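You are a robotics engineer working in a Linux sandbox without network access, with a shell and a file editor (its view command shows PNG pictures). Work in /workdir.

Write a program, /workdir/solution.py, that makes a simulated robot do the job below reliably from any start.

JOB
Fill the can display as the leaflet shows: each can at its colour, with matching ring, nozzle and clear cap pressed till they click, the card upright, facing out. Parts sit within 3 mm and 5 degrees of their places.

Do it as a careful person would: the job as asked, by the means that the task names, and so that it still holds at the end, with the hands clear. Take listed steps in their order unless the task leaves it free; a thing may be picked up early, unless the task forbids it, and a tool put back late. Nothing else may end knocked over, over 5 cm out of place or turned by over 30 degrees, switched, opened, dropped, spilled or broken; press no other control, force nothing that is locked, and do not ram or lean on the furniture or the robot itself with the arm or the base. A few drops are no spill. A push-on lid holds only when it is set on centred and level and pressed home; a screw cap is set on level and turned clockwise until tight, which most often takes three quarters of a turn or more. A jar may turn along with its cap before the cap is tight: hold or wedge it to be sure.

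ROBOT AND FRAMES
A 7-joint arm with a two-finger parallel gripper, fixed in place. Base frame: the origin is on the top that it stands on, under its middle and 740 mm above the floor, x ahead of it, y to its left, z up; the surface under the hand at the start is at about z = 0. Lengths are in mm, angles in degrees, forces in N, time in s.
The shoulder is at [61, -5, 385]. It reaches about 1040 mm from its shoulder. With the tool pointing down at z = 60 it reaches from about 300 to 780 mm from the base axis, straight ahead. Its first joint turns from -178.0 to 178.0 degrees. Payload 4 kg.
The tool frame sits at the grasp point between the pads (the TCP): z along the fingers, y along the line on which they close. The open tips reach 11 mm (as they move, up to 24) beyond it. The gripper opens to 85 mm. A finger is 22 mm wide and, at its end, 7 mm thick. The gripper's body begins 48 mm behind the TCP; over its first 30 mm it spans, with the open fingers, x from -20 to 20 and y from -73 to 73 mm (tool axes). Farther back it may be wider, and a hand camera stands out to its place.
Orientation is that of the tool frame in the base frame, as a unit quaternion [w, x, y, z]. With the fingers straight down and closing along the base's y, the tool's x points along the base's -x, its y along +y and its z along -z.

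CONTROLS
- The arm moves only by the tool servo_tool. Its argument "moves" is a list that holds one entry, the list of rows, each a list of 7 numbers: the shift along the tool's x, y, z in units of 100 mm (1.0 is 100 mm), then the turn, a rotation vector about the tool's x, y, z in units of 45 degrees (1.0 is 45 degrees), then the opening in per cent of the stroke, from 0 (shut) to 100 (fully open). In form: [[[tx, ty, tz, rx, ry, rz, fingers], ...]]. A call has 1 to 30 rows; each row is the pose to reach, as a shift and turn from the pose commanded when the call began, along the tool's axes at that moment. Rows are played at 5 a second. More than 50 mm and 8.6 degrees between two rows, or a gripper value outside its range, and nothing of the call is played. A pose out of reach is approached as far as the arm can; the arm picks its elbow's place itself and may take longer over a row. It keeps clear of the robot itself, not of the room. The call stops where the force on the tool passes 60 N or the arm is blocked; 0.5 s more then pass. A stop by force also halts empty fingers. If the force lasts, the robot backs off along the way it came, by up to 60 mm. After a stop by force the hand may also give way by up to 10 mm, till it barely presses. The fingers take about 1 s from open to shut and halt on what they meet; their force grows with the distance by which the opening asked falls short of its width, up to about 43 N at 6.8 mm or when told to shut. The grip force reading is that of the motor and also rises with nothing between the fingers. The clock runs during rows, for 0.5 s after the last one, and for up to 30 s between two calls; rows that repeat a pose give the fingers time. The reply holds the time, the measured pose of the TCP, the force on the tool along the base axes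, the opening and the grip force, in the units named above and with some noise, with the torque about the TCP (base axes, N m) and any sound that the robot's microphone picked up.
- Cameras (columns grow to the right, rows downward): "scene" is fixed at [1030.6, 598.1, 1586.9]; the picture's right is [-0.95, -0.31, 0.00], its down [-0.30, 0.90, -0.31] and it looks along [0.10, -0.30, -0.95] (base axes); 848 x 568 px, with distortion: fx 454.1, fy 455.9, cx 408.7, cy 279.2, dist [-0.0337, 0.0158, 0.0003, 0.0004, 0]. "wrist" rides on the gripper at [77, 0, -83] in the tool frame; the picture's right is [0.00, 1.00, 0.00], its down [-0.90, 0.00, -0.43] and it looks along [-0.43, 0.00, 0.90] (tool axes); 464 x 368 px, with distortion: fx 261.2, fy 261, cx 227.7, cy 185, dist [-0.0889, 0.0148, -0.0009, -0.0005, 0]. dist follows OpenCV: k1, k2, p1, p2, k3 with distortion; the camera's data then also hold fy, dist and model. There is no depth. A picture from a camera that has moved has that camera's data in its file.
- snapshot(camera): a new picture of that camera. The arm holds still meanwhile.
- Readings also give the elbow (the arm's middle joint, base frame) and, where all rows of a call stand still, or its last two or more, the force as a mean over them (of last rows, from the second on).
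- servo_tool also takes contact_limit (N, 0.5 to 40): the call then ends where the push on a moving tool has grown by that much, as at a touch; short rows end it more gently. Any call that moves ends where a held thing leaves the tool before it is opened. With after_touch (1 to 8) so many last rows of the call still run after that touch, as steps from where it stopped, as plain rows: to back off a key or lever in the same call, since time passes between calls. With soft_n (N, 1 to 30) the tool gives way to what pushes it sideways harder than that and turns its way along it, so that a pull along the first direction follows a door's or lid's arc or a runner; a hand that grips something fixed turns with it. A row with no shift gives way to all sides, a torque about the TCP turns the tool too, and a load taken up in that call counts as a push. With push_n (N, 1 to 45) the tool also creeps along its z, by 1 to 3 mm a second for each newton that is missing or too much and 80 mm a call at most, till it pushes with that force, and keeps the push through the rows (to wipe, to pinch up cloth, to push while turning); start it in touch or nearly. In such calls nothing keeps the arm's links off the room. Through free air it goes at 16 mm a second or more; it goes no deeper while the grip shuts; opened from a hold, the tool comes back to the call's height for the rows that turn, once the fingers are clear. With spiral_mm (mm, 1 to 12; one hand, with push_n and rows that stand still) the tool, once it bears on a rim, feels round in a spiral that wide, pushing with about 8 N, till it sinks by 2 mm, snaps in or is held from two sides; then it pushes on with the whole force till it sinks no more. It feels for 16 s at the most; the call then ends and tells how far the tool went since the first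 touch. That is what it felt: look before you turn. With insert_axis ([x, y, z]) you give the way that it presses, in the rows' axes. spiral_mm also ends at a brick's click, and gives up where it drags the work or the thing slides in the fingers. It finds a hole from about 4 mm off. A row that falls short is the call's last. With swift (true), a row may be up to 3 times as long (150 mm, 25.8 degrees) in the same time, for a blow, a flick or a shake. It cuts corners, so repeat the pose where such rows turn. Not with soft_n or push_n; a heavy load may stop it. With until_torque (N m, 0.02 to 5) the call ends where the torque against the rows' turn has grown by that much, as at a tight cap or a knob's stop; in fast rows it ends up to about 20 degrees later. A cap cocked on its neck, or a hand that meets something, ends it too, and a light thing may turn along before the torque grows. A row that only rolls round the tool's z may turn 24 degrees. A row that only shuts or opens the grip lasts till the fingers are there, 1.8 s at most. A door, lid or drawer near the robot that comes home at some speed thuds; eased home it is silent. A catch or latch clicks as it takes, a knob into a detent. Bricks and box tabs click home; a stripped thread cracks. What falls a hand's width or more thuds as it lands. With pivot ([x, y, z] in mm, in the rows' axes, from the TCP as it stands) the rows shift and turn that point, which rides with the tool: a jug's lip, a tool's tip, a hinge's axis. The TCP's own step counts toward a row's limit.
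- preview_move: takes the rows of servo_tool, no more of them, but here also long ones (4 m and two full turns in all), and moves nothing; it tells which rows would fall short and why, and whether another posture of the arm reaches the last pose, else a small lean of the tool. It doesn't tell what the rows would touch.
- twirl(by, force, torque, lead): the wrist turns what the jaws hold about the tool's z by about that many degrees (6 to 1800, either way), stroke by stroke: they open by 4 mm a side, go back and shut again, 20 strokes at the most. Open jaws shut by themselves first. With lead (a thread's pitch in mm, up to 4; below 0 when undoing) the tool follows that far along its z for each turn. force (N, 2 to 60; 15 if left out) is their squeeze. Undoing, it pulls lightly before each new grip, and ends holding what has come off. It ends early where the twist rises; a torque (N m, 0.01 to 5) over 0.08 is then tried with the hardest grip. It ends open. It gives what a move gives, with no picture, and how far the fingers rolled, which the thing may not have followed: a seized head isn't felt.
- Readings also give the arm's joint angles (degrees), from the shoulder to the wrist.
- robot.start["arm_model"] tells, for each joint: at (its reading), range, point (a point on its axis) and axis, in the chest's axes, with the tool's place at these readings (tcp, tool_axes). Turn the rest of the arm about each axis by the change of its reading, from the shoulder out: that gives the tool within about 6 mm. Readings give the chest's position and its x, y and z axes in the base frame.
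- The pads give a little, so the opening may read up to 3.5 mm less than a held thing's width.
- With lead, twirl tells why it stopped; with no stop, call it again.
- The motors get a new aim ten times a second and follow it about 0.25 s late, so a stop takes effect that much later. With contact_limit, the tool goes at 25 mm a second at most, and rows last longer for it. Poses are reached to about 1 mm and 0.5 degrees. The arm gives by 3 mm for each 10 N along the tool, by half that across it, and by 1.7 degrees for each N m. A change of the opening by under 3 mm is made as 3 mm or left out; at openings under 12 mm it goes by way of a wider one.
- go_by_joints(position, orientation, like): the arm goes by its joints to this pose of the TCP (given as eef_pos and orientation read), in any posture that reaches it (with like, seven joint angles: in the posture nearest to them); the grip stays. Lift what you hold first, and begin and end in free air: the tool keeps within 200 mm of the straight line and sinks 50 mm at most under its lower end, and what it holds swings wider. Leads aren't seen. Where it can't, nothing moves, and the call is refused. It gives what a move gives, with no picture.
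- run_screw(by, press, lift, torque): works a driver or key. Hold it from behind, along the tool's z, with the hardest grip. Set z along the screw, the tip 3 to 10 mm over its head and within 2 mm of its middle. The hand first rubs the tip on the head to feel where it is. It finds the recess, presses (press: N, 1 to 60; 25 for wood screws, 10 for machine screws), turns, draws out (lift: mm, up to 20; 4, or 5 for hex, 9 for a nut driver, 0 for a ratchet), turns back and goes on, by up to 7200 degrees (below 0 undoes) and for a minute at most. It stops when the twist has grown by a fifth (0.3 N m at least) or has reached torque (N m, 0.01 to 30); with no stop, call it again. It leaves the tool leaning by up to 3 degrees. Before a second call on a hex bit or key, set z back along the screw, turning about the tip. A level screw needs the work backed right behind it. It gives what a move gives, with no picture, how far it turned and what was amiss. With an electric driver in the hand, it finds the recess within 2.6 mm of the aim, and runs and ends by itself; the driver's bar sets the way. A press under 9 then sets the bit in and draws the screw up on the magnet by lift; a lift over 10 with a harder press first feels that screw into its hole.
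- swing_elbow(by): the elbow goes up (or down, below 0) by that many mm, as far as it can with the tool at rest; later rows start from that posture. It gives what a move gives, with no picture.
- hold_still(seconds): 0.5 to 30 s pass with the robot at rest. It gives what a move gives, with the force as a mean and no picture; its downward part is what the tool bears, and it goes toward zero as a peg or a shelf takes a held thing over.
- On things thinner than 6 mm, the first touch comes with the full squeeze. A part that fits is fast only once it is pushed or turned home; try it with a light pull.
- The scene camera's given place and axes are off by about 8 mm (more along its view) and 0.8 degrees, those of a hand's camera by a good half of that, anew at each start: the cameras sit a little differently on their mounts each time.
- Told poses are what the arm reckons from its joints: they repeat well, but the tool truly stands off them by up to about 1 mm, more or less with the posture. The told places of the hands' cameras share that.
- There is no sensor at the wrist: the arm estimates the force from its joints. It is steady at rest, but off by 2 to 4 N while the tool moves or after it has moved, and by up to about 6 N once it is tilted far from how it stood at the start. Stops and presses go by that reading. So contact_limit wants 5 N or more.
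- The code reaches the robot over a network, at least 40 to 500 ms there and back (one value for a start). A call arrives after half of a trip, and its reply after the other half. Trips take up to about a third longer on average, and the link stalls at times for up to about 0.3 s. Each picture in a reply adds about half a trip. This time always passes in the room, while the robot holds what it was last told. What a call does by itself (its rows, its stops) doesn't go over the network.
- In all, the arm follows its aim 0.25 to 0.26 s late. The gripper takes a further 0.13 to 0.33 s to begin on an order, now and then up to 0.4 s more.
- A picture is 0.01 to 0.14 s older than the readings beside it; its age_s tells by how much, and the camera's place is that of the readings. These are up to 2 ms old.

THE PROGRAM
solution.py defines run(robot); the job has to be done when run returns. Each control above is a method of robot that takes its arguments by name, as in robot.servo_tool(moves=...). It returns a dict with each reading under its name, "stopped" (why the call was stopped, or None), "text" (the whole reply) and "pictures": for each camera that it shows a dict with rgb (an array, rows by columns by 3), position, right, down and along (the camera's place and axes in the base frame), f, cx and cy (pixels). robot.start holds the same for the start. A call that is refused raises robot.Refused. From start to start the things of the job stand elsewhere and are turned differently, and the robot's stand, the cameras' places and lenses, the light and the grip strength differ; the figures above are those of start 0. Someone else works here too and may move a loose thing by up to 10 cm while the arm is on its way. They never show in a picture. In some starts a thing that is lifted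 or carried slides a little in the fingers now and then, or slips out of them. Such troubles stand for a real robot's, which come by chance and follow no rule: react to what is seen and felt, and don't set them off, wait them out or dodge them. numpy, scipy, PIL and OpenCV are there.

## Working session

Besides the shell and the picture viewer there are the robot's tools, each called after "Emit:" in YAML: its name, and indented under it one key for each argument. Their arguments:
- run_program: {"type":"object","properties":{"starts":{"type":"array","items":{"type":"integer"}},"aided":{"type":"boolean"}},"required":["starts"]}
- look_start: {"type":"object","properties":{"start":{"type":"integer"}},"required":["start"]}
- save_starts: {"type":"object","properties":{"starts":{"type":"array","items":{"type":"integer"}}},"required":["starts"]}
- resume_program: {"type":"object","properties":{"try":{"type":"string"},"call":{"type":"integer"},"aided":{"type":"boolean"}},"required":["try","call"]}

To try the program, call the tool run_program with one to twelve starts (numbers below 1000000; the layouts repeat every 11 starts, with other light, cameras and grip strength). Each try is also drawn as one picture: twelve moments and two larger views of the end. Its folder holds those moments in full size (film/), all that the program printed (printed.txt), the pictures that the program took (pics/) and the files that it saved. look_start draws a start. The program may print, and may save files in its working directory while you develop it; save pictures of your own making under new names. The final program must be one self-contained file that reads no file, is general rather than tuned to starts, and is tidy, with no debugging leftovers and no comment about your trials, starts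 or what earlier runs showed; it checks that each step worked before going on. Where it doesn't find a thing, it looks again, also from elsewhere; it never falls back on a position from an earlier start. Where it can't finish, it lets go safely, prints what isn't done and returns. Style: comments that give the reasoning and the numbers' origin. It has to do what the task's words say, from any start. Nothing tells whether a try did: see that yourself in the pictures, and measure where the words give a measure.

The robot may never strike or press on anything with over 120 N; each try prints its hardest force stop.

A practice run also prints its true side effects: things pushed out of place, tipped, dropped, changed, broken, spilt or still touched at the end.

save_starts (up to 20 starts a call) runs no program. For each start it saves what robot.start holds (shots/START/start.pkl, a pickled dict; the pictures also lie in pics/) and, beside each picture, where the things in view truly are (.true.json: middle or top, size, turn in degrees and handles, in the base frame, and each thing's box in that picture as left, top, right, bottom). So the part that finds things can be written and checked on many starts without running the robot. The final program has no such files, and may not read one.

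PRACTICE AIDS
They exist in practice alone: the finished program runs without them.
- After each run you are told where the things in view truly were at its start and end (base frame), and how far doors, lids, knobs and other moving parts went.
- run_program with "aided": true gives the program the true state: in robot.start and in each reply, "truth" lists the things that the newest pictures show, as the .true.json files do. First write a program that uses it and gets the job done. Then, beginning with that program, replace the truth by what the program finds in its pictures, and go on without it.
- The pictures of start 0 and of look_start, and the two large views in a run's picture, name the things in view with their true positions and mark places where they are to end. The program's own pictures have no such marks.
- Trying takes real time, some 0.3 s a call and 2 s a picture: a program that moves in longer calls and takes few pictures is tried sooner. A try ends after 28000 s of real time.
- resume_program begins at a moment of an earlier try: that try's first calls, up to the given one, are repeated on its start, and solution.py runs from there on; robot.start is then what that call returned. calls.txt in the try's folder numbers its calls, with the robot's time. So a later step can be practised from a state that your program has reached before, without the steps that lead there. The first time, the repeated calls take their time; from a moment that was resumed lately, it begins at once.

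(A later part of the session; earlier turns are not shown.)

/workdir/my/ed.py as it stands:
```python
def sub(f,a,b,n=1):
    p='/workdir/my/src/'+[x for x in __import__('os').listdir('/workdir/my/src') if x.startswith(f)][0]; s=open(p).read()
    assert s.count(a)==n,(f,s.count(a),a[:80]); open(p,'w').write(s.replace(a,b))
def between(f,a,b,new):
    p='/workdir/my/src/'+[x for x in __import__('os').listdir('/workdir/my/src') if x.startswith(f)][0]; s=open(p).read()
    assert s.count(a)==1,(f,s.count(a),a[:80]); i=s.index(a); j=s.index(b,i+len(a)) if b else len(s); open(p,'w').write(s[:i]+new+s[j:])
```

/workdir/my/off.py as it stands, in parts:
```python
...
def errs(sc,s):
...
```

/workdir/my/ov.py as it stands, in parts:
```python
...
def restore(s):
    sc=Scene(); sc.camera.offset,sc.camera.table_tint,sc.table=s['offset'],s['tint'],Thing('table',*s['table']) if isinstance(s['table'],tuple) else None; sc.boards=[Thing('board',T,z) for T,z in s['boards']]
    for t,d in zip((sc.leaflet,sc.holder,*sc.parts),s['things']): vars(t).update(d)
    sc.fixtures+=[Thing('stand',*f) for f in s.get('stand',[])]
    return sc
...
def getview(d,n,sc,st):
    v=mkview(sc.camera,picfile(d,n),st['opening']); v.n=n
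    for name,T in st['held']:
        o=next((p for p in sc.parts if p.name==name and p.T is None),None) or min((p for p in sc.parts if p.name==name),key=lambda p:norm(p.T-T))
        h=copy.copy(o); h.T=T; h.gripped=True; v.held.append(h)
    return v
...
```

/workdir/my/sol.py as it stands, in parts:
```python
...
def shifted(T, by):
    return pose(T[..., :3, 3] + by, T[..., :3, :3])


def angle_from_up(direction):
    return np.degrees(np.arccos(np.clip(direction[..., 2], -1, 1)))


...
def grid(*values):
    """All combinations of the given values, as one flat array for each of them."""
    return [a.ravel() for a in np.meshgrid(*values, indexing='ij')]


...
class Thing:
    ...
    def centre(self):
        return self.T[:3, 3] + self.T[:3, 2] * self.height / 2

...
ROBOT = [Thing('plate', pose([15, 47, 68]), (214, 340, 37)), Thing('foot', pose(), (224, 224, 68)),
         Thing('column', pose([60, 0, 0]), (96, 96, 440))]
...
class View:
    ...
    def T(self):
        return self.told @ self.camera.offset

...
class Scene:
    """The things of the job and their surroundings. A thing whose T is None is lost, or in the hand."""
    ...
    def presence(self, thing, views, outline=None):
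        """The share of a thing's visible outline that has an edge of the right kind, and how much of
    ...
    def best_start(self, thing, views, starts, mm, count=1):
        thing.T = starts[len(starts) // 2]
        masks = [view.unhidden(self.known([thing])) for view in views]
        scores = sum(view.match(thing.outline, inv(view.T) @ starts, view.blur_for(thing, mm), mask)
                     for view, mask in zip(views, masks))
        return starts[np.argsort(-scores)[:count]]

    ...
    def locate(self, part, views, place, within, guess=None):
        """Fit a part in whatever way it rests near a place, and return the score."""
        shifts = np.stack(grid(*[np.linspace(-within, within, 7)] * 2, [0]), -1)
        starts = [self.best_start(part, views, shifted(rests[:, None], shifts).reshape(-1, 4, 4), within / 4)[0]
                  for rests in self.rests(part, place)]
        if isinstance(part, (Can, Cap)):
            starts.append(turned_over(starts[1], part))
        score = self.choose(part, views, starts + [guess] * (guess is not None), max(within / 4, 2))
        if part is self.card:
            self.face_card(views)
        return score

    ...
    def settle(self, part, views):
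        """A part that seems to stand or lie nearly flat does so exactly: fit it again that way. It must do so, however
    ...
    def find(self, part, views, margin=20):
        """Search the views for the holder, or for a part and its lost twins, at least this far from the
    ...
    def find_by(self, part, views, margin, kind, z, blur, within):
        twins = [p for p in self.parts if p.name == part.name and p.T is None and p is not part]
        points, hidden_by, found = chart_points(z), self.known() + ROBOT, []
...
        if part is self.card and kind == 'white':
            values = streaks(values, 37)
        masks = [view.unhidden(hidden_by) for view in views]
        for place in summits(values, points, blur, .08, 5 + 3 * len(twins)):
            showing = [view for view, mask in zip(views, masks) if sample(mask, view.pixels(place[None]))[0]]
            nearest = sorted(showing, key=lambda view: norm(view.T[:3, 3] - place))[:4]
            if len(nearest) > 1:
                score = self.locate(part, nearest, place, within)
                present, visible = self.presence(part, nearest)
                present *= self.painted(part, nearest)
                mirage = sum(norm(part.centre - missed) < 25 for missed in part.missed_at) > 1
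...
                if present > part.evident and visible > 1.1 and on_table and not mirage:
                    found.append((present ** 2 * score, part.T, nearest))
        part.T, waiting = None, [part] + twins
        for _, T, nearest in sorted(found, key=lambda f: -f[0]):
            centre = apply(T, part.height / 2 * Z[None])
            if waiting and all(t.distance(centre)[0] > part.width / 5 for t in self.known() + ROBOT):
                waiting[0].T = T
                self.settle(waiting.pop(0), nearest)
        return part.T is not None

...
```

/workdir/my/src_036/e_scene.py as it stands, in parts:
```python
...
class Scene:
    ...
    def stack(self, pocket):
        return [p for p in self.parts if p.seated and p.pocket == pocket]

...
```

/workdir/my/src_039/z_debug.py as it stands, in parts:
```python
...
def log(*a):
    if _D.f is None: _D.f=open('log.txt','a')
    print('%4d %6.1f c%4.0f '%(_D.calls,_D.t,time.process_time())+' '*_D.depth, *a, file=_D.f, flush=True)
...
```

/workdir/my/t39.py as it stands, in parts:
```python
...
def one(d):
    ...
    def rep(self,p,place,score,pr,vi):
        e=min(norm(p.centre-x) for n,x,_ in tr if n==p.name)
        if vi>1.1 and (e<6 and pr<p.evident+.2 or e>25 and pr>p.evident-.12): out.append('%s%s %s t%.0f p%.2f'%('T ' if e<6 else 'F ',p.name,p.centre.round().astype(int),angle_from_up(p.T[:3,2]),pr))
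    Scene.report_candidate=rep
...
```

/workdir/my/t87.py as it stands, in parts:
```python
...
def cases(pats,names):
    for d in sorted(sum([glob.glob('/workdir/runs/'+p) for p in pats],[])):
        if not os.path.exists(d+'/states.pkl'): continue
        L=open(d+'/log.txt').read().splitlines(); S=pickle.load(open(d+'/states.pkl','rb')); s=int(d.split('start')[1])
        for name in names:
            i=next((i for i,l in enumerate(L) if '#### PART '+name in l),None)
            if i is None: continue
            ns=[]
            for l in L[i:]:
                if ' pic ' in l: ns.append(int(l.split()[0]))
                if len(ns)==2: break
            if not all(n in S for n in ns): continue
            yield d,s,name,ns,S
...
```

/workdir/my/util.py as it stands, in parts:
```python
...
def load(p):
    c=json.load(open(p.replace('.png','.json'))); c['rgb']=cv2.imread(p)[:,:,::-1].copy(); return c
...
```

View /workdir/my/a.png

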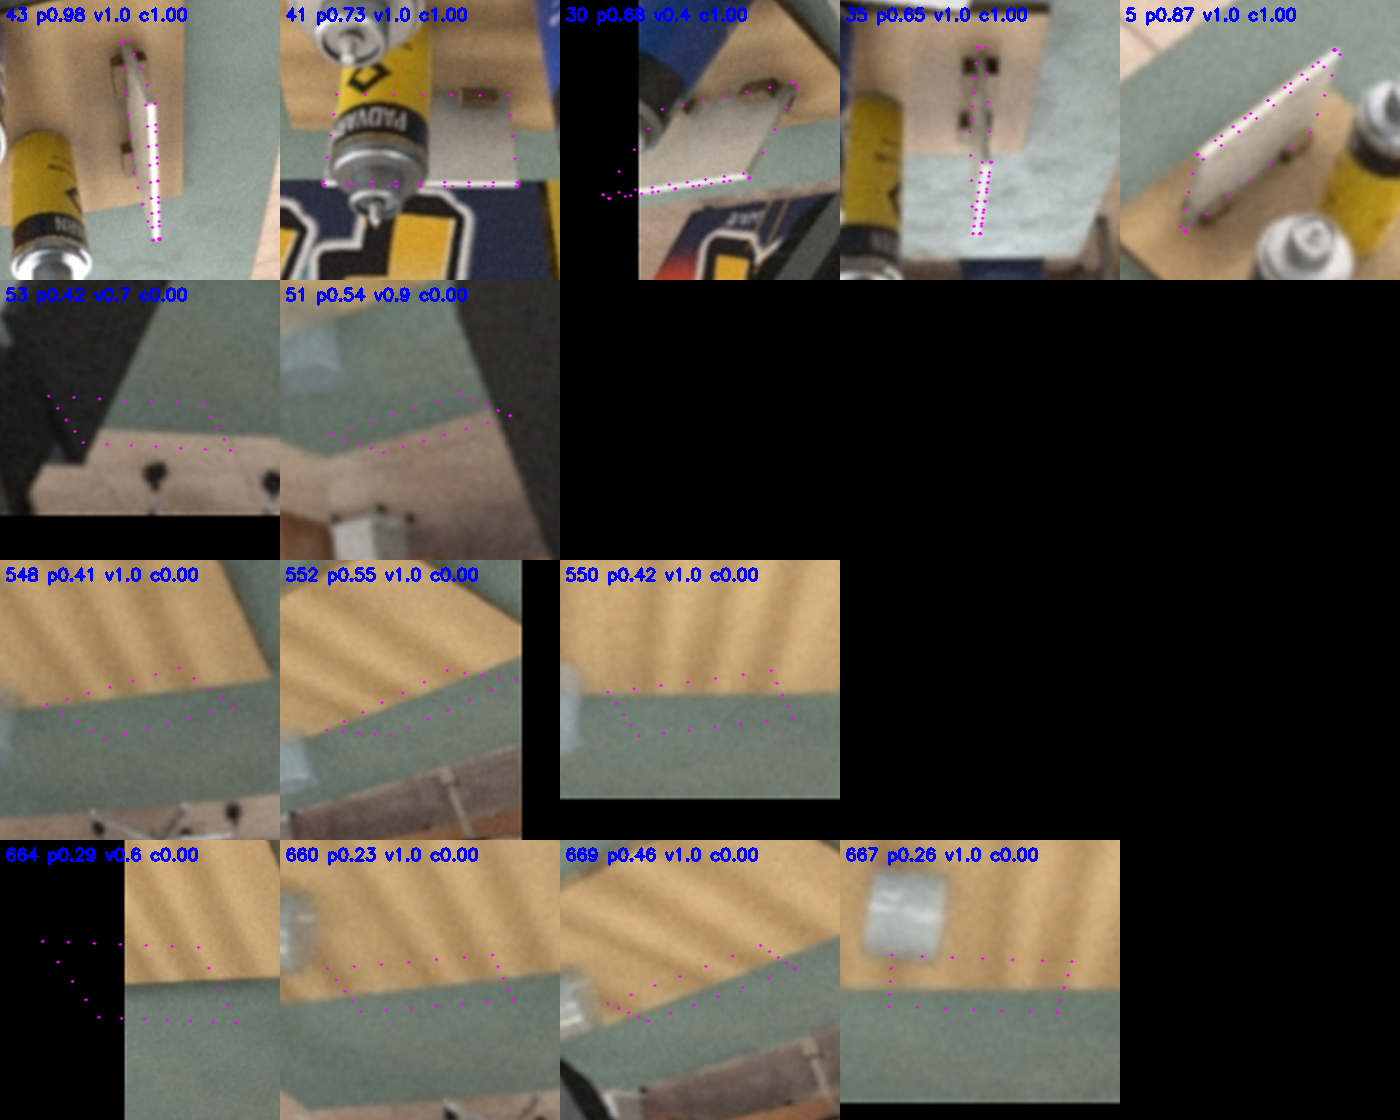

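View /workdir/my/b.png

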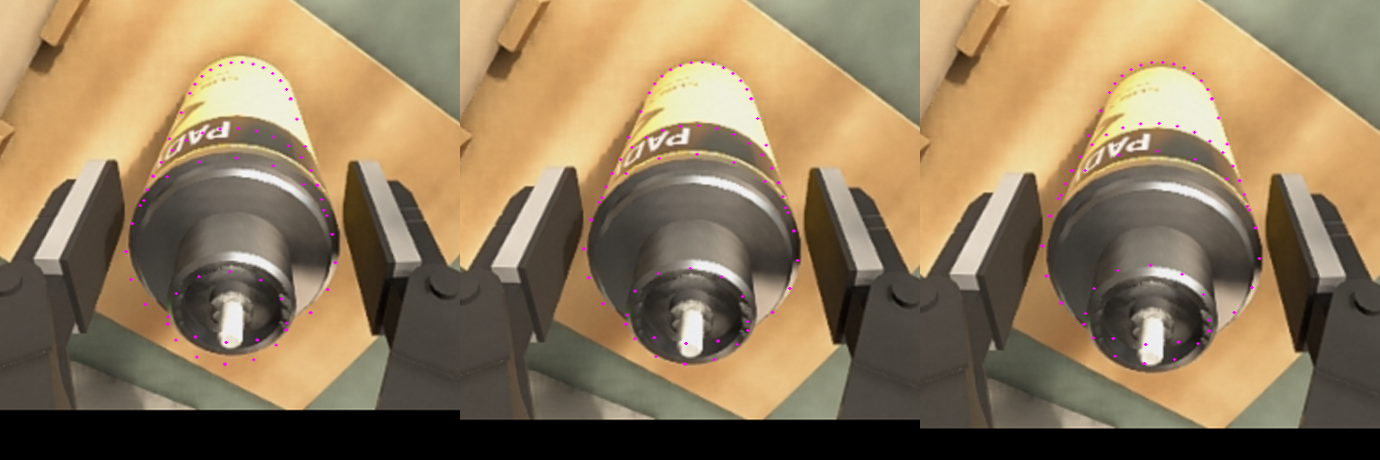

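```bash
cd /workdir/my && cat > e44.py <<'E'
from ed import *
sub('e','''        shifts = np.stack(grid(*[np.linspace(-within, within, 7)] * 2, [0]), -1)
        starts = [self.best_start(part, views, shifted(rests[:, None], shifts).reshape(-1, 4, 4), within / 4)[0]
                  for rests in self.rests(part, place)]
''','''        # The card's long edges tell little about where it is along its length.
        steps, starts = 3 if part.round else 10, []
        along, across = grid(np.arange(-steps, steps + 1) * within / 3, np.linspace(-within, within, 7))
        for rests in self.rests(part, place):
            lengthwise = rests[:, None, :3, 0]
            poses = shifted(rests[:, None], along[:, None] * lengthwise + across[:, None] * np.cross(Z, lengthwise))
            starts.append(self.best_start(part, views, poses.reshape(-1, 4, 4), within / 4)[0])
''')
sub('e','''                score = self.locate(part, nearest, place, within)
''','''                score = self.locate(part, nearest, place, within)
                if part is self.card:
                    self.settle(part, nearest)          # tilted to be seen edge-on, it would fit any long edge
''')
E
python e44.py; cat > t94.py <<'E'
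from t87 import *
for d in sorted(sum([glob.glob('/workdir/runs/'+p) for p in sys.argv[1:]],[])):
    S=pickle.load(open(d+'/states.pkl','rb')); L=open(d+'/log.txt').read().splitlines()
    end=int(next(l for l in L if "find ['card" in l).split()[0]); st=S[min(k for k in S if k>int(next(l for l in L if 'SURVEY' in l).split()[0]))]
    sc=restore(st); sc.fixtures=list(ROBOT); vs=[getview(d,n,sc,S[n]) for n in sorted(S) if n<=end]
    for p in sc.parts[4:]: p.T=None
    pt=Scene.painted; c=[]
    def l2(s,part,views):
        x=pt(s,part,views); pr=s.presence(part,views)[0]*x
        if pr>.45: c.append('%s t%.0f p%.2f'%(part.centre.round(),angle_from_up(part.T[:3,2]),pr))
        return x
    Scene.painted=l2; t=time.time()
    sc.find(sc.card,vs)
    Scene.painted=pt
    print(d[-11:],c,[e for e in errs(sc,int(d.split('start')[1])) if 'card' in e],'%.0fs'%(time.time()-t),flush=True)
E
(python t94.py "040_*" "036_start4*" > o1.txt 2>&1 &); sleep 2; python t94.py "039_*" "036_start5*"; sleep 10; cat o1.txt
```

```text
036_start50 ['[450.  42.  42.] t7 p0.90', '[446.  43.  41.] t0 p0.95', '[446.  43.  41.] t0 p0.95'] [] 3s
036_start51 ['[440.  49.  41.] t0 p0.95'] [] 3s
036_start52 ['[867. -51.  40.] t0 p0.94', '[867. -51.  40.] t0 p0.92'] [] 3s
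036_start53 ['[839. -16.  40.] t0 p0.93', '[839. -16.  40.] t0 p0.93', '[274. 217.  34.] t10 p0.66', '[259. 236.  32.] t0 p0.51'] [] 2s
036_start54 ['[ 354. -352.   41.] t0 p0.96'] [] 2s
036_start55 ['[ 603. -177.   41.] t0 p0.92'] [] 3s
039_start76 ['[ 355. -351.   40.] t0 p0.97', '[ 355. -352.   46.] t3 p0.87'] [] 3s
039_start77 ['[ 604. -177.   40.] t0 p0.92', '[ 604. -177.   41.] t0 p0.96'] [] 3s
039_start78 ['[908. -88.  41.] t0 p0.89', '[ 668. -804.   33.] t0 p0.82', '[880. -54.  43.] t8 p0.46'] [] 3s
039_start79 ['[898. -73.  40.] t0 p0.90', '[887. -62.  44.] t7 p0.79', '[898. -73.  41.] t0 p0.90'] [] 3s
039_start80 ['[768.  35.  47.] t4 p0.88', '[769.  36.  40.] t0 p0.90', '[-293.  282.   33.] t0 p0.66'] ['card [-0.  -0.9  5.5] dt4 dy1'] 3s
039_start81 ['[852. -12.  41.] t0 p0.90', '[852. -12.  41.] t0 p0.89'] [] 3s
039_start82 ['[895. -50.  40.] t0 p0.96', '[863. -28.  42.] t10 p0.61', '[1018.  -49.   41.] t0 p0.69', '[984. -17.  39.] t170 p0.65'] [] 3s
039_start83 ['[446.  43.  41.] t0 p0.97'] [] 3s
039_start84 ['[441.  49.  41.] t0 p0.97', '[441.  48.  40.] t0 p0.95'] [] 3s
039_start85 ['[867. -51.  40.] t0 p0.93', '[865. -55.  43.] t9 p0.91', '[ 665. -797.   45.] t16 p0.84'] [] 3s
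039_start86 ['[839. -18.  40.] t0 p0.91', '[839. -18.  40.] t0 p0.91', '[839. -18.  41.] t0 p0.93'] [] 3s
039_start87 ['[ 354. -352.   40.] t0 p0.95', '[ 354. -352.   40.] t0 p0.92', '[  27. -535.   33.] t0 p0.75'] [] 3s
036_start44 ['[ 604. -178.   41.] t0 p0.97', '[ 604. -179.   40.] t0 p0.97', '[ 604. -178.   40.] t0 p0.97'] [] 4s
036_start45 ['[907. -84.  40.] t11 p0.77', '[1011. -472.   33.] t0 p0.47'] ['card [-2.   4.5 -1.1] dt11 dy-4'] 3s
036_start46 ['[899. -75.  40.] t0 p0.88', '[891. -66.  47.] t10 p0.87', '[ 657. -791.   33.] t0 p0.60', '[899. -75.  41.] t0 p0.89'] [] 3s
036_start47 ['[768.  35.  41.] t0 p0.88', '[769.  35.  40.] t0 p0.89', '[ 763. -441.   33.] t0 p0.64'] [] 3s
036_start48 ['[852. -13.  40.] t0 p0.96', '[-188.  214.   33.] t0 p0.72', '[852. -14.  40.] t0 p0.95', '[-208.  206.   32.] t0 p0.78'] [] 2s
036_start49 ['[896. -50.  41.] t0 p0.97', '[ 739. -807.   32.] t0 p0.77', '[ 686. -795.   33.] t0 p0.57', '[896. -50.  41.] t0 p0.95'] [] 3s
040_start88 ['[ 603. -178.   40.] t0 p0.95', '[ 602. -177.   46.] t3 p0.89'] [] 3s
040_start89 [] ['card MISSING'] 5s
040_start90 ['[898. -73.  40.] t0 p0.89', '[ 670. -787.   32.] t0 p0.53', '[899. -74.  41.] t0 p0.91'] [] 3s
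040_start91 ['[768.  36.  40.] t0 p0.93', '[768.  36.  40.] t0 p0.92'] [] 3s
040_start92 ['[853. -12.  41.] t0 p0.94', '[853. -11.  41.] t0 p0.90'] [] 3s
040_start93 ['[896. -51.  40.] t0 p0.93', '[ 738. -806.   32.] t0 p0.68', '[884. -47.  42.] t8 p0.85', '[896. -51.  40.] t0 p0.91'] [] 3s
040_start94 ['[446.  44.  41.] t0 p0.96', '[446.  44.  40.] t0 p0.96'] [] 3s
040_start95 ['[441.  50.  40.] t0 p0.96', '[441.  50.  40.] t0 p0.94', '[441.  50.  41.] t0 p0.96'] [] 3s
040_start96 ['[868. -50.  41.] t0 p0.92', '[868. -50.  41.] t0 p0.92'] [] 3s
040_start97 ['[839. -17.  40.] t0 p0.93', '[-192.  217.   33.] t0 p0.75', '[822.  -0.  41.] t0 p0.68', '[-192.  217.   33.] t0 p0.74'] [] 3s
040_start98 ['[ 354. -352.   41.] t0 p0.96'] [] 2s
040_start99 ['[ 603. -177.   40.] t0 p0.96', '[349. 317.  32.] t0 p0.55'] [] 3s
```

```bash
cd /workdir/my; ls; wc -l src/*.py; cat t94.py; cat t87.py
```

```text
D0.npy
D4.npy
a.png
b.png
base.py
build.py
c1.py
c2.py
c3.py
c4.py
caps.pkl
carve.py
core0.py
cs.py
dry.py
e1.py
e10.py
e11.py
e2.py
e20.py
e21.py
e22.py
e23.py
e24.py
e25.py
e26.py
e27.py
e28.py
e29.py
e3.py
e30.py
e31.py
e32.py
e33.py
e34.py
e35.py
e36.py
e37.py
e38.py
e39.py
e4.py
e40.py
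e41.py
e42.py
e43.py
e44.py
e5.py
e6.py
e7.py
e8.py
e9.py
ed.py
kin0.py
lay.py
lay0.pkl
lay1.pkl
lay10.pkl
lay2.pkl
lay3.pkl
lay4.pkl
lay5.pkl
lay6.pkl
lay7.pkl
lay8.pkl
lay9.pkl
lg.sh
m1.py
m2.py
map.py
mode.txt
o1.txt
o2.txt
off.py
ov.py
resume.txt
s0.png
scenes.png
slips.py
sol.py
src
src_014
src_017
src_019
src_020
src_036
src_039
stats.py
sv.pkl
sv.py
sv_008_start0.pkl
sv_008_start1.pkl
sv_008_start10.pkl
sv_008_start2.pkl
sv_008_start3.pkl
sv_008_start4.pkl
sv_008_start5.pkl
sv_008_start6.pkl
sv_008_start7.pkl
sv_008_start8.pkl
sv_008_start9.pkl
sv_015_start0.pkl
sv_015_start1.pkl
sv_015_start5.pkl
sv_015_start7.pkl
sv_018_start12.pkl
sv_018_start18.pkl
sv_018_start20.pkl
t1.py
t10.py
t11.py
t12.py
t13.py
t2.py
t20.py
t21.py
t22.py
t23.py
t24.py
t25.py
t26.py
t27.py
t28.py
t29.py
t3.py
t30.py
t31.py
t32.py
t33.py
t34.py
t35.py
t36.py
t37.py
t38.py
t39.py
t4.py
t40.py
t41.py
t42.py
t5.py
t50.py
t50_0.pkl
t50_1.pkl
t51.py
t52.py
t53.py
t54.py
t55.py
t56.py
t57.py
t58.py
t59.py
t6.py
t60.py
t61.py
t62.py
t63.py
t64.py
t65.py
t66.py
t67.py
t68.py
t69.py
t7.py
t70.py
t71.py
t72.py
t73.py
t74.py
t75.py
t76.py
t77.py
t78.py
t79.py
t8.py
t80.py
t81.py
t82.py
t83.py
t84.py
t85.py
t86.py
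t87.py
t88.py
t89.py
t9.py
t90.py
t91.py
t92.py
t93.py
t94.py
tints.pkl
touch.py
util.py
v1.py
wrists.png
    91 src/a_geometry.py
   338 src/b_things.py
    91 src/c_armmodel.py
   229 src/d_vision.py
   411 src/e_scene.py
   231 src/f_arm.py
   300 src/g_plan.py
   568 src/h_job.py
   122 src/z_debug.py
    26 src/z_exp1.py
    38 src/z_exp2.py
    36 src/z_exp3.py
    29 src/z_exp4.py
  2510 total
from t87 import *
for d in sorted(sum([glob.glob('/workdir/runs/'+p) for p in sys.argv[1:]],[])):
    S=pickle.load(open(d+'/states.pkl','rb')); L=open(d+'/log.txt').read().splitlines()
    end=int(next(l for l in L if "find ['card" in l).split()[0]); st=S[min(k for k in S if k>int(next(l for l in L if 'SURVEY' in l).split()[0]))]
    sc=restore(st); sc.fixtures=list(ROBOT); vs=[getview(d,n,sc,S[n]) for n in sorted(S) if n<=end]
    for p in sc.parts[4:]: p.T=None
    pt=Scene.painted; c=[]
    def l2(s,part,views):
        x=pt(s,part,views); pr=s.presence(part,views)[0]*x
        if pr>.45: c.append('%s t%.0f p%.2f'%(part.centre.round(),angle_from_up(part.T[:3,2]),pr))
        return x
    Scene.painted=l2; t=time.time()
    sc.find(sc.card,vs)
    Scene.painted=pt
    print(d[-11:],c,[e for e in errs(sc,int(d.split('start')[1])) if 'card' in e],'%.0fs'%(time.time()-t),flush=True)
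from t82 import *
import re,sol
def cases(pats,names):
    for d in sorted(sum([glob.glob('/workdir/runs/'+p) for p in pats],[])):
        if not os.path.exists(d+'/states.pkl'): continue
        L=open(d+'/log.txt').read().splitlines(); S=pickle.load(open(d+'/states.pkl','rb')); s=int(d.split('start')[1])
        for name in names:
            i=next((i for i,l in enumerate(L) if '#### PART '+name in l),None)
            if i is None: continue
            ns=[]
            for l in L[i:]:
                if ' pic ' in l: ns.append(int(l.split()[0]))
                if len(ns)==2: break
            if not all(n in S for n in ns): continue
            yield d,s,name,ns,S
def tname(t): return t['name'].replace(' pocket','').replace(' colour','').replace('spray ','').replace('clear over','').replace('can display ','').replace('display ','')
if __name__=='__main__':
  W=[(.6,.6,-1.2),(-.2,1.4,-1.2)]
  R=[]
  for d,s,name,ns,S in cases(['036_*','039_*','040_*'],sys.argv[1:]):
    sc=restore(S[ns[-1]]); vs=[getview(d,n,sc,S[n]) for n in ns]
    p=next(p for p in sc.parts if p.name==name)
    tr={tname(t):t for t in truth(s)}
    if name not in tr or p.T is None: continue
    c=np.array(tr[name]['centre'])
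    if norm(p.centre-c)>25: continue
    off=np.median([q.centre-tr[q.name]['centre'] for q in sc.parts if type(q)==type(p) and q is not p and q.T is not None and not q.seated and q.name in tr and norm(q.centre-tr[q.name]['centre'])<4] or [np.zeros(3)],0)*[1,1,0]
    T0=p.T; out=''; row=[]
    for w in W:
        sol.TINTS['yellow']=w; p.T=shifted(T0,np.array([2,-2,0]))
        sc.locate(p,vs,p.centre,8+p.height/10,p.T); pr=sc.presence(p,vs)[0]; sc.settle(p,vs)
        e=norm((p.centre-c-off)[:2]); row.append((e,pr)); out+=' | e%.1f t%2.0f p%.2f'%(e,angle_from_up(p.T[:3,2])-tr[name]['tilt'],pr)
    print(d[-11:],name,out,'c%.2f'%sc.painted(p,vs),flush=True); R.append(row)
  R=np.array(R); np.set_printoptions(precision=2); print('err mean',R[...,0].mean(0),'max',R[...,0].max(0),'pres mean',R[...,1].mean(0),'min',R[...,1].min(0))
```

```bash
cd /workdir/my; cat src/e_scene.py
```

```text
# ------------------------------------------------------------------------------ what is where

BOARD_HEIGHT = 8


def turned_over(T, part):
    return T @ pose(2 * part.pivot * Z, about(Y, 180))


class Scene:
    """The things of the job and their surroundings. A thing whose T is None is lost, or in the hand."""

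    def __init__(self):
        self.camera = Camera()
        self.table, self.boards, self.fixtures = None, [], list(ROBOT)
        self.leaflet, self.holder, self.card = Leaflet('leaflet'), Holder('holder'), Card('card')
        self.parts = [Can('can', c) for c in COLOURS] + [Ring('ring', c) for c in COLOURS]
        self.parts += [Nozzle('nozzle') for _ in COLOURS] + [Cap('cap') for _ in COLOURS] + [self.card]

    def known(self, but=()):
        return [t for t in (self.leaflet, self.holder, *self.parts) if t.T is not None and t not in but]

    def obstacles(self, but=()):
        return self.known(but) + self.fixtures

    def display(self):
        return [self.holder] + [p for p in self.parts if p.seated]

    def home(self, part):
        """The cans stand within 0.7 mm of their pockets' middles, which is closer than they can be measured."""
        return self.holder.T @ part.seat

    def inside_table(self, places):
        return (self.table.size[:2] / 2 - abs((places - self.table.centre) @ self.table.T[:3, :2])).min(-1)

    def inside_room(self, places):
        """How far places are from the furniture. A poster stand overhangs the table's left end by up to
        30 mm and a wire rack stands 130 mm off its right end; in front is an aisle, behind it a narrow one."""
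        axes = self.table.T[:3, :2] * np.sign(self.table.T[[1, 0], [0, 1]])
        left, ahead = np.moveaxis((places - self.table.centre) @ axes, -1, 0)
        length, width = self.table.size[:2] / 2
        return np.min([length - 30 - left, length + 90 + left, width + 400 - ahead, width + 200 + ahead], 0)

    def floor(self, places):
        """The height of the table or board under places."""
        height = np.zeros(places.shape[:-1])
        for board in self.boards:
            height[board.distance(places * [1, 1, 0] + 4 * Z) < 0] = BOARD_HEIGHT
        return height

    # -- laying outlines over pictures

    def masks(self, thing, views):
        """For each view, the pixels in which nothing hides the thing. All views look down, so only what
        is higher than the thing, or about as high and nearer, can do that, and only near the line of sight."""
        others, masks = [(t, t.top) for t in self.known([thing])], []
        centre, top = thing.centre, thing.top
        for view in views:
            eye = view.T[:3, 3]
            cover = [t for t, height in others
                     if height > (centre[2] if norm((t.centre - eye)[:2]) < norm((centre - eye)[:2]) - 20 else top + 2)
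                     and t.distance(np.linspace(centre, eye, 30)).min() < norm(thing.size) / 2 + 25]
            cover += [held for held in view.held if held is not thing]
            masks.append(view.unhidden(cover, not view.between_pads(thing)))
        return masks

    def scorer(self, things, views):
        """A function that scores poses of the first thing, the others riding with it, at a blur in mm."""
        looks = [(view, thing, mask, inv(things[0].T) @ thing.T)
                 for thing in things for view, mask in zip(views, self.masks(thing, views))
                 if sample(mask, view.pixels(apply(thing.T, thing.skin() * 1.2))).any()]

        def score(poses, mm):
            return sum((view.match(thing.outline, inv(view.T) @ poses @ offset, view.blur_for(thing, mm), mask, mm < 2)
                        for view, thing, mask, offset in looks), np.zeros(len(poses)))
        return score

    def fit(self, things, views, spread, axes=np.eye(3), doubt=None):
        """Move things, as one body, to where the views show them, and return the score. Spread tells how
        far they may be off along and about the axes; doubt, where given, what is likely."""
        start, middle, score = things[0].T, things[0].centre, self.scorer(things, views)
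        spread = np.array(spread, float) + 1e-6
        doubt = 2 * spread if doubt is None else np.array(doubt, float) + 1e-6

        def poses(x):
            return pose(middle + x[..., :3] @ axes.T, spin(x[..., 3:] @ axes.T)) @ shifted(start, -middle)

        def cost(x):
            # One standard deviation costs as much as a quarter of a pixel's miss on a small part.
            return (3 * np.log1p((x / doubt) ** 2) + 300 * np.maximum(abs(x) / spread - 5, 0)).sum(1)

        x, reach = np.zeros(6), spread[:3].max()
        for share in (1, .4, .15, .05):
            x = climb(lambda x: score(poses(x), reach * share) - cost(x),
                      spread * share, x, 5, 24 * (spread > 1e-3).sum())
            if reach * share < .5:
                break
        move = poses(x) @ inv(start)
        for thing in things:
            thing.T = move @ thing.T
        return score(things[0].T[None], 1.5)[0]

    def presence(self, thing, views, outline=None):
        """The share of a thing's visible outline that has an edge of the right kind, and how much of
        the outline is visible, in whole outlines."""
        found = visible = shares = 0
        for view, mask in zip(views, self.masks(thing, views)):
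            pieces = view.trace(outline or thing.marks, (inv(view.T) @ thing.T)[None], BLURS[1], mask)
            strength, length, shows = (np.hstack(p) for p in zip(*pieces))
            # Edges are weaker in the shade, by the square of the light.
            light = sample(view.soft(BLURS[2]), view.pixels(apply(thing.T, thing.skin()))).mean().clip(.7, 1)
            found += (np.clip(strength / .1 / light ** 2, -1, 1) * length * shows).sum()
            visible += (length * shows).sum()
            shares += (length * shows).sum() / length.sum()
        return found / max(visible, 1), shares

    def painted(self, part, views):
        """From 0 to 1, how well a part's own colour shows on it, so that a ring and some wood can't pass for a
        can, nor a board's corner for the card. Print and glare take up much of a label, so its best view counts."""
        shares = []
        for view, mask in zip(views, self.masks(part, views)):
            points = part.paint(apply(inv(part.T), view.T[None, :3, 3]))
            if points is not None:
                points = apply(part.T, points[0])
                shows = sample(mask, view.pixels(points)) > 0
                if shows.mean() > .4:
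                    tints = np.array(view.tints(points))[:, shows]
                    shares.append((likeness(part.colour or 'other', *tints) - likeness('bare', *tints)).mean())
        shares = np.clip(np.array(shares or [1]) / .4, 0, 1)
        return shares.max() if part.colour else shares.mean()

    def gone(self, thing, views):
        """Whether the last of the views that has a clear sight of a thing's place shows it empty."""
        for view in views[::-1]:
            present, visible = self.presence(thing, [view])
            if visible > .6 and thing.shows_from(view.T[:3, 3]):
                return present < thing.evident / 2
        return False

    def best_start(self, thing, views, starts, mm, count=1):
        thing.T = starts[len(starts) // 2]
        masks = [view.unhidden(self.known([thing])) for view in views]
        scores = sum(view.match(thing.outline, inv(view.T) @ starts, view.blur_for(thing, mm), mask)
                     for view, mask in zip(views, masks))
        return starts[np.argsort(-scores)[:count]]

    def choose(self, thing, views, starts, reach):
        """Fit the thing from each start and keep the best."""
        results = []
        for thing.T in starts:
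            score = self.fit([thing], views, thing.leeway(reach))
            # In doubt, standing is the likelier. A nozzle's outline is much the same any way up.
            doubt = .03 * (thing.T[2, 2] < .7)
            if isinstance(thing, Nozzle):
                doubt += np.mean([view.shading_miss(*thing.shading()) for view in views])
            results.append((score - abs(score) * doubt, thing.T))
        score, thing.T = max(results, key=lambda result: result[0])
        return score

    # -- the surroundings

    def bare_table(self, views):
        """The places, as x and y, that show the table's green."""
        self.camera.learn_tint(views)
        points = chart_points(0, step=6)
        green = cv2.blur(chart(views, 'table', points), (3, 3))
        _, labels, stats, _ = cv2.connectedComponentsWithStats(np.uint8(green > .25))
        large = np.isin(labels, 1 + np.flatnonzero(stats[1:, cv2.CC_STAT_AREA] > 400))
        if not large.any():
            raise Trouble('the table is not in view')
        return np.float32(points[large][:, :2])

    def find_table(self, views):
        """The smallest rectangle round the green, but for stray patches, with its x along its length."""
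        points = self.bare_table(views)
        rough = cv2.minAreaRect(points)[2]
        frames = about(Z, rough + np.arange(-10, 10, .25))[:, :2, :2]
        low, high = np.quantile(points @ frames, [.01, .99], axis=1)
        best = (high - low).prod(1).argmin()
        middle, size = frames[best] @ (low + high)[best] / 2, (high - low)[best] * 1.02 + 6
        yaw = np.degrees(np.arctan2(*frames[best, ::-1, 0])) + 90 * (size[0] < size[1])
        self.table = Thing('table', on_surface([*middle, 0], yaw), (max(size), min(size), 0))

    def sheet_merit(self, poses, views, masks):
        """For poses of the leaflet, from 0 (anywhere else) to 2: how well the views agree on its print, plus
        the share of its outline that has an edge, less twice the share that shows table or wood instead.
        No one of these would do, since the sheet is as dark as the table in shade and as pale as the floor."""
        points, prints, sums = apply(poses, Leaflet.PRINT), [], 0
        for view, mask in zip(views, masks):
            eyes = apply(inv(poses @ Leaflet.SHEET), view.T[None, :3, 3]) - 150 * Y
            in_front = eyes[..., 2] > .25 * norm(eyes, axis=-1)
            pixels, bare = view.pixels(points), likeness('bare', *view.tints(points))
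            (edge, length, edge_shows), = view.trace(self.leaflet.outline, inv(view.T) @ poses, BLURS[2], mask)
            shows, length = sample(mask, pixels) * 1., length * edge_shows * in_front
            sums += np.array([[(bare * shows).sum(1), shows.sum(1)],
                              [(np.tanh(edge / .1) * length).sum(1), length.sum(1)]])
            fine, coarse = (sample(view.soft(blur), pixels).mean(-1) + .1 for blur in (BLURS[2], 8))
            prints.append((np.tanh(5 * np.log(fine / coarse)), shows * in_front))
        shared, total = 0, .05 * len(Leaflet.PRINT)         # a small overlap must not pass for agreement
        for (a, shows_a), (b, shows_b) in itertools.combinations(prints, 2):
            shared += (2 * a * b * shows_a * shows_b).sum(1)
            total += ((a * a + b * b) * shows_a * shows_b).sum(1)
        bare, edged = sums[:, 0] / (sums[:, 1] + 100)
        return shared / total + edged - 2 * bare

    def find_leaflet(self, views):
        """Its lower edge is somewhere on the border of the bare table or boards, with table under its foot.
        Return the merit of the best place."""
        points, masks = chart_points(0, step=6), [view.unhidden(ROBOT) for view in views]
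        bare = cv2.GaussianBlur(chart(views, 'bare', points), (0, 0), 2)
        back = -np.stack(np.gradient(bare), -1)
        border = (norm(back, axis=-1) > .04) & (abs(bare - .45) < .15)
        starts = on_surface(points[border], np.degrees(np.arctan2(-back[border, 0], back[border, 1])))
        feet = apply(starts, 90 * Y[None])[:, 0]
        starts = starts[(self.inside_table(feet) > 0) & (ROBOT[0].distance(feet + 80 * Z) > 60)]
        merits, results = self.sheet_merit(starts, views, masks), []
        for _ in range(6):
            start = starts[merits.argmax()]
            merits[norm(starts[:, :3, 3] - start[:3, 3], axis=1) < 40] = -np.inf
            x = climb(lambda x: self.sheet_merit(start @ on_surface(x * [1, 1, 0], x[:, 2]), views, masks),
                      [25, 10, 6], np.zeros(3), 10, 60)
            results.append(start @ on_surface(x * [1, 1, 0], x[2]))
        merits = self.sheet_merit(np.array(results), views, masks)
        self.leaflet.T = results[merits.argmax()]
        return merits.max()

    def find_holder(self, views):
        """Any two of its coloured patches, at the right distance, give a guess."""
        holder, points, guesses = self.holder, chart_points(30), []
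        riders = self.display()[1:]
        hidden_by = self.known([holder] + riders)
        patches = {c: summits(chart(views, c, points, hidden_by), points, 7, .1, 8) for c in COLOURS}
        for first, second in itertools.combinations(COLOURS, 2):
            for a, b in itertools.product(patches[first], patches[second]):
                if abs(norm(b - a) - (POCKET_X[second] - POCKET_X[first])) < 25:
                    guess = on_surface((a + b) / 2, np.degrees(np.arctan2(*(b - a)[1::-1])))
                    guesses.append(guess @ pose([-(POCKET_X[first] + POCKET_X[second]) / 2, 21, -30]))
        old = holder.T
        if guesses:
            self.choose(holder, views, self.best_start(holder, views, np.array(guesses), 6, 3), 6)
        if not guesses or self.presence(holder, views)[0] < holder.evident:
            holder.T = old
            return False
        for part in riders:
            part.T = holder.T @ inv(old) @ part.T
        return True

    def calibrate(self, views):
        """Find the camera's true seat on the hand, as that with which all views agree on the holder."""
        holder, x = self.holder, np.zeros(9)
        start, masks = holder.T, self.masks(holder, views)
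        doubt = np.array([4, 4, 4, .5, .5, .5])             # the stated error of the camera's mount

        def poses(x):
            return pose(x[..., :3], spin(x[..., 3:6])), start @ on_surface(x[..., 6:] * [1, 1, 0], x[..., 8])

        def score(x):
            offset, T = poses(x)
            return sum(view.match(holder.outline, inv(view.told @ offset) @ T, blur, mask, blur < 2)
                       for view, mask in zip(views, masks)) - 6 * ((x[:, :6] / doubt) ** 2).sum(1)

        for blur, share in zip(BLURS[[3, 2, 1, 0, 0]], (1, .6, .3, .12, .05)):
            x = climb(score, share * np.r_[doubt, 3, 3, 1], x, 10, 200)
        self.camera.offset, holder.T = poses(x)

    def find_boards(self, views):
        points = chart_points(BOARD_HEIGHT)
        wood = (chart(views, 'wood', points, self.known()) > .3) & (self.inside_table(points) > -10)
        wood = cv2.morphologyEx(np.uint8(wood), cv2.MORPH_OPEN, np.ones((3, 3)))
        count, labels, stats, _ = cv2.connectedComponentsWithStats(wood)
        self.boards = []
        for label in 1 + np.flatnonzero(stats[1:, cv2.CC_STAT_AREA] > 1000):
            middle, size, yaw = cv2.minAreaRect(np.float32(points[labels == label][:, :2]))
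            self.boards.append(Thing('board', on_surface([*middle, 0], yaw), (*np.add(size, 3), BOARD_HEIGHT)))

    # -- the loose parts

    def rests(self, part, place):
        """The poses in which a part may stand at a place, and those in which it may lie there."""
        foot = place * [1, 1, 0] + self.floor(place[None])[0] * Z
        standing = on_surface(foot, [0] if part.round else np.arange(0, 180, 10))
        lying = on_surface(foot + part.width / 2 * Z, HEADINGS[::2] if part.round else HEADINGS[:12])
        lying = lying @ pose(part.pivot * Y, about(X, 90))
        return [standing, lying]

    def locate(self, part, views, place, within, guess=None):
        """Fit a part in whatever way it rests near a place, and return the score."""
        # The card's long edges tell little about where it is along its length.
        steps, starts = 3 if part.round else 10, []
        along, across = grid(np.arange(-steps, steps + 1) * within / 3, np.linspace(-within, within, 7))
        for rests in self.rests(part, place):
            lengthwise = rests[:, None, :3, 0]
            poses = shifted(rests[:, None], along[:, None] * lengthwise + across[:, None] * np.cross(Z, lengthwise))
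            starts.append(self.best_start(part, views, poses.reshape(-1, 4, 4), within / 4)[0])
        if isinstance(part, (Can, Cap)):
            starts.append(turned_over(starts[1], part))
        score = self.choose(part, views, starts + [guess] * (guess is not None), max(within / 4, 2))
        if part is self.card:
            self.face_card(views)
        return score

    def right_way_up(self, part, views):
        ways = [part.T, turned_over(part.T, part)]
        if isinstance(part, (Ring, Cap)) and part.lying:
            # From the side their ends look alike. It is taken to point as it was laid, and is seen again standing.
            wrong = -part.T[:3, 2] @ part.last_pose[:3, 2]
        elif isinstance(part, Ring):
            # Only its slight taper tells: by about a tenth of the match if it lies flat, and hardly if it is tilted.
            scores = []
            for i, part.T in enumerate(ways):
                self.fit([part], views, part.leeway(2))
                self.settle(part, views)
                ways[i] = part.T
                scores.append(self.scorer([part], views)(part.T[None], .5)[0])
            doubt = .05 if min(abs(T[2, 2]) for T in ways) > .999 else .15
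            wrong = scores[1] - scores[0] * (1 + doubt * ways[0][:3, 2] @ part.last_pose[:3, 2])
        else:
            wrong = sum(part.wrong_way_up(view, apply(inv(part.T), view.T[None, :3, 3])[0]) for view in views)
        part.T = ways[int(wrong > 0)]

    def settle(self, part, views):
        """A part that seems to stand or lie nearly flat does so exactly: fit it again that way. It must do so, however
        it seems, where it has nothing to lean on or would reach into the table."""
        tilt, reach = angle_from_up(part.T[:3, 2]), part.size.max() / 2 + 7
        flat = 90 * round(tilt / 90)
        under = self.floor(part.centre + cylindrical(reach, np.radians(HEADINGS), 0))
        alone = np.ptp(under) == 0 and all(t.distance(part.centre[None]) > reach for t in self.obstacles([part]))
        if abs(tilt - flat) > (30 if alone or part.bottom < -3 else 6 if flat != 90 else 3):
            return
        axis = np.cross(Z, part.T[:3, 2] + 1e-9 * X)
        axes = about(axis / norm(axis), flat - tilt) @ part.T[:3, :3]
        lift = (part.width if flat == 90 else part.height) / 2
        floors = np.array([0, BOARD_HEIGHT])
        misses = abs(part.centre[2] - lift - floors)
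        best = (misses + (3 + 6 * alone) * (floors != self.floor(part.centre[None]))).argmin()
        if misses[best] < 5 + 4 * alone:
            part.T = pose([*part.centre[:2], floors[best] + lift], axes) @ pose(-part.height / 2 * Z)
            self.fit([part], views, [1.5, 1.5, 0, 0, 0, 2 * (flat == 90 or not part.round)])

    def face_card(self, views):
        """Of the four ways in which the card fills its outline, take the one that suits its print. The
        purple face has far less green than the white back, and a white headline across its upper part.
        Where neither shows, the card is taken to point as it did, and not to stand on its head."""
        card, masks = self.card, self.masks(self.card, views)
        bands = np.stack(grid([44, 48, 52, 21, 17, 13], [0], np.linspace(-40, 40, 17))[::-1], -1)

        def merit(T):
            votes = .015 * T[:3, 0] @ card.last_pose[:3, 0] + .04 * T[2, 2]
            for view, mask in zip(views, masks):
                eye = apply(inv(T), view.T[None, :3, 3])[0] - card.pivot * Z
                facing, (red, blue, light) = -eye[1] / norm(eye), view.tints(apply(T, bands))
                purple = np.clip(np.quantile(red + blue, .8) - .35, -.15, .15)      # the slot may hide much of it
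                headline = np.log(np.divide(*light.reshape(2, -1).mean(1))) * (facing > .3 and purple > 0)
                if abs(facing) > .15:
                    shows = sample(mask, view.pixels(apply(T, bands))).mean()
                    votes += (purple + headline * (shows > .9)) * shows * facing * 200 / norm(eye)
            return votes

        ways = card.T @ pose(axes=about(Z, [0, 180]))
        card.T = max([*ways, *turned_over(ways, card)], key=merit)

    def find(self, part, views, margin=20):
        """Search the views for the holder, or for a part and its lost twins, at least this far from the
        table's edge; tell whether it was found."""
        if part is self.holder:
            return self.find_holder(views)
        part.T, part.sunk = None, 0
        # The sign that gives each away, the height at which it lies, its size, and how near it is to the part.
        signs = {Can: [(part.colour, 35, 12, 24)], Ring: [(part.colour, 14, 12, 10)], Nozzle: [('white', 18, 4, 6)],
                 Cap: [('clear', 28, 12, 12)], Card: [('white', 71, 3, 15), ('other', 8, 20, 18)]}
        return len(views) > 1 and any(self.find_by(part, views, margin, *sign) for sign in signs[type(part)])

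    def find_by(self, part, views, margin, kind, z, blur, within):
        twins = [p for p in self.parts if p.name == part.name and p.T is None and p is not part]
        points, hidden_by, found = chart_points(z), self.known() + ROBOT, []
        values = chart(views, kind, points, hidden_by, True) * (self.inside_table(points) > margin - 5)
        if part is self.card and kind == 'white':
            values = streaks(values, 37)
        masks = [view.unhidden(hidden_by) for view in views]
        for place in summits(values, points, blur, .08, 5 + 3 * len(twins)):
            showing = [view for view, mask in zip(views, masks) if sample(mask, view.pixels(place[None]))[0]]
            nearest = sorted(showing, key=lambda view: norm(view.T[:3, 3] - place))[:4]
            if len(nearest) > 1:
                score = self.locate(part, nearest, place, within)
                if part is self.card:
                    self.settle(part, nearest)          # tilted to be seen edge-on, it would fit any long edge
                present, visible = self.presence(part, nearest)
                present *= self.painted(part, nearest)
                mirage = sum(norm(part.centre - missed) < 25 for missed in part.missed_at) > 1
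                on_table = self.inside_table(part.centre) > margin and part.bottom > -12
                if present > part.evident and visible > 1.1 and on_table and not mirage:
                    found.append((present ** 2 * score, part.T, nearest))
        part.T, waiting = None, [part] + twins
        for _, T, nearest in sorted(found, key=lambda f: -f[0]):
            centre = apply(T, part.height / 2 * Z[None])
            if waiting and all(t.distance(centre)[0] > part.width / 5 for t in self.known() + ROBOT):
                waiting[0].T = T
                self.settle(waiting.pop(0), nearest)
        return part.T is not None

    def find_parts(self, views):
        """Find all parts afresh, each kind before those that it could pass for: a can for a ring, a blue
        ring for a cap, the glare on a cap for a nozzle."""
        for part in self.parts:
            part.T = None
        for kinds in ((Can, Card), (Ring, Cap, Nozzle)):
            for part in {part.name: part for kind in kinds for part in self.parts if isinstance(part, kind)}.values():
                self.find(part, views)
            self.find_boards(views)
```

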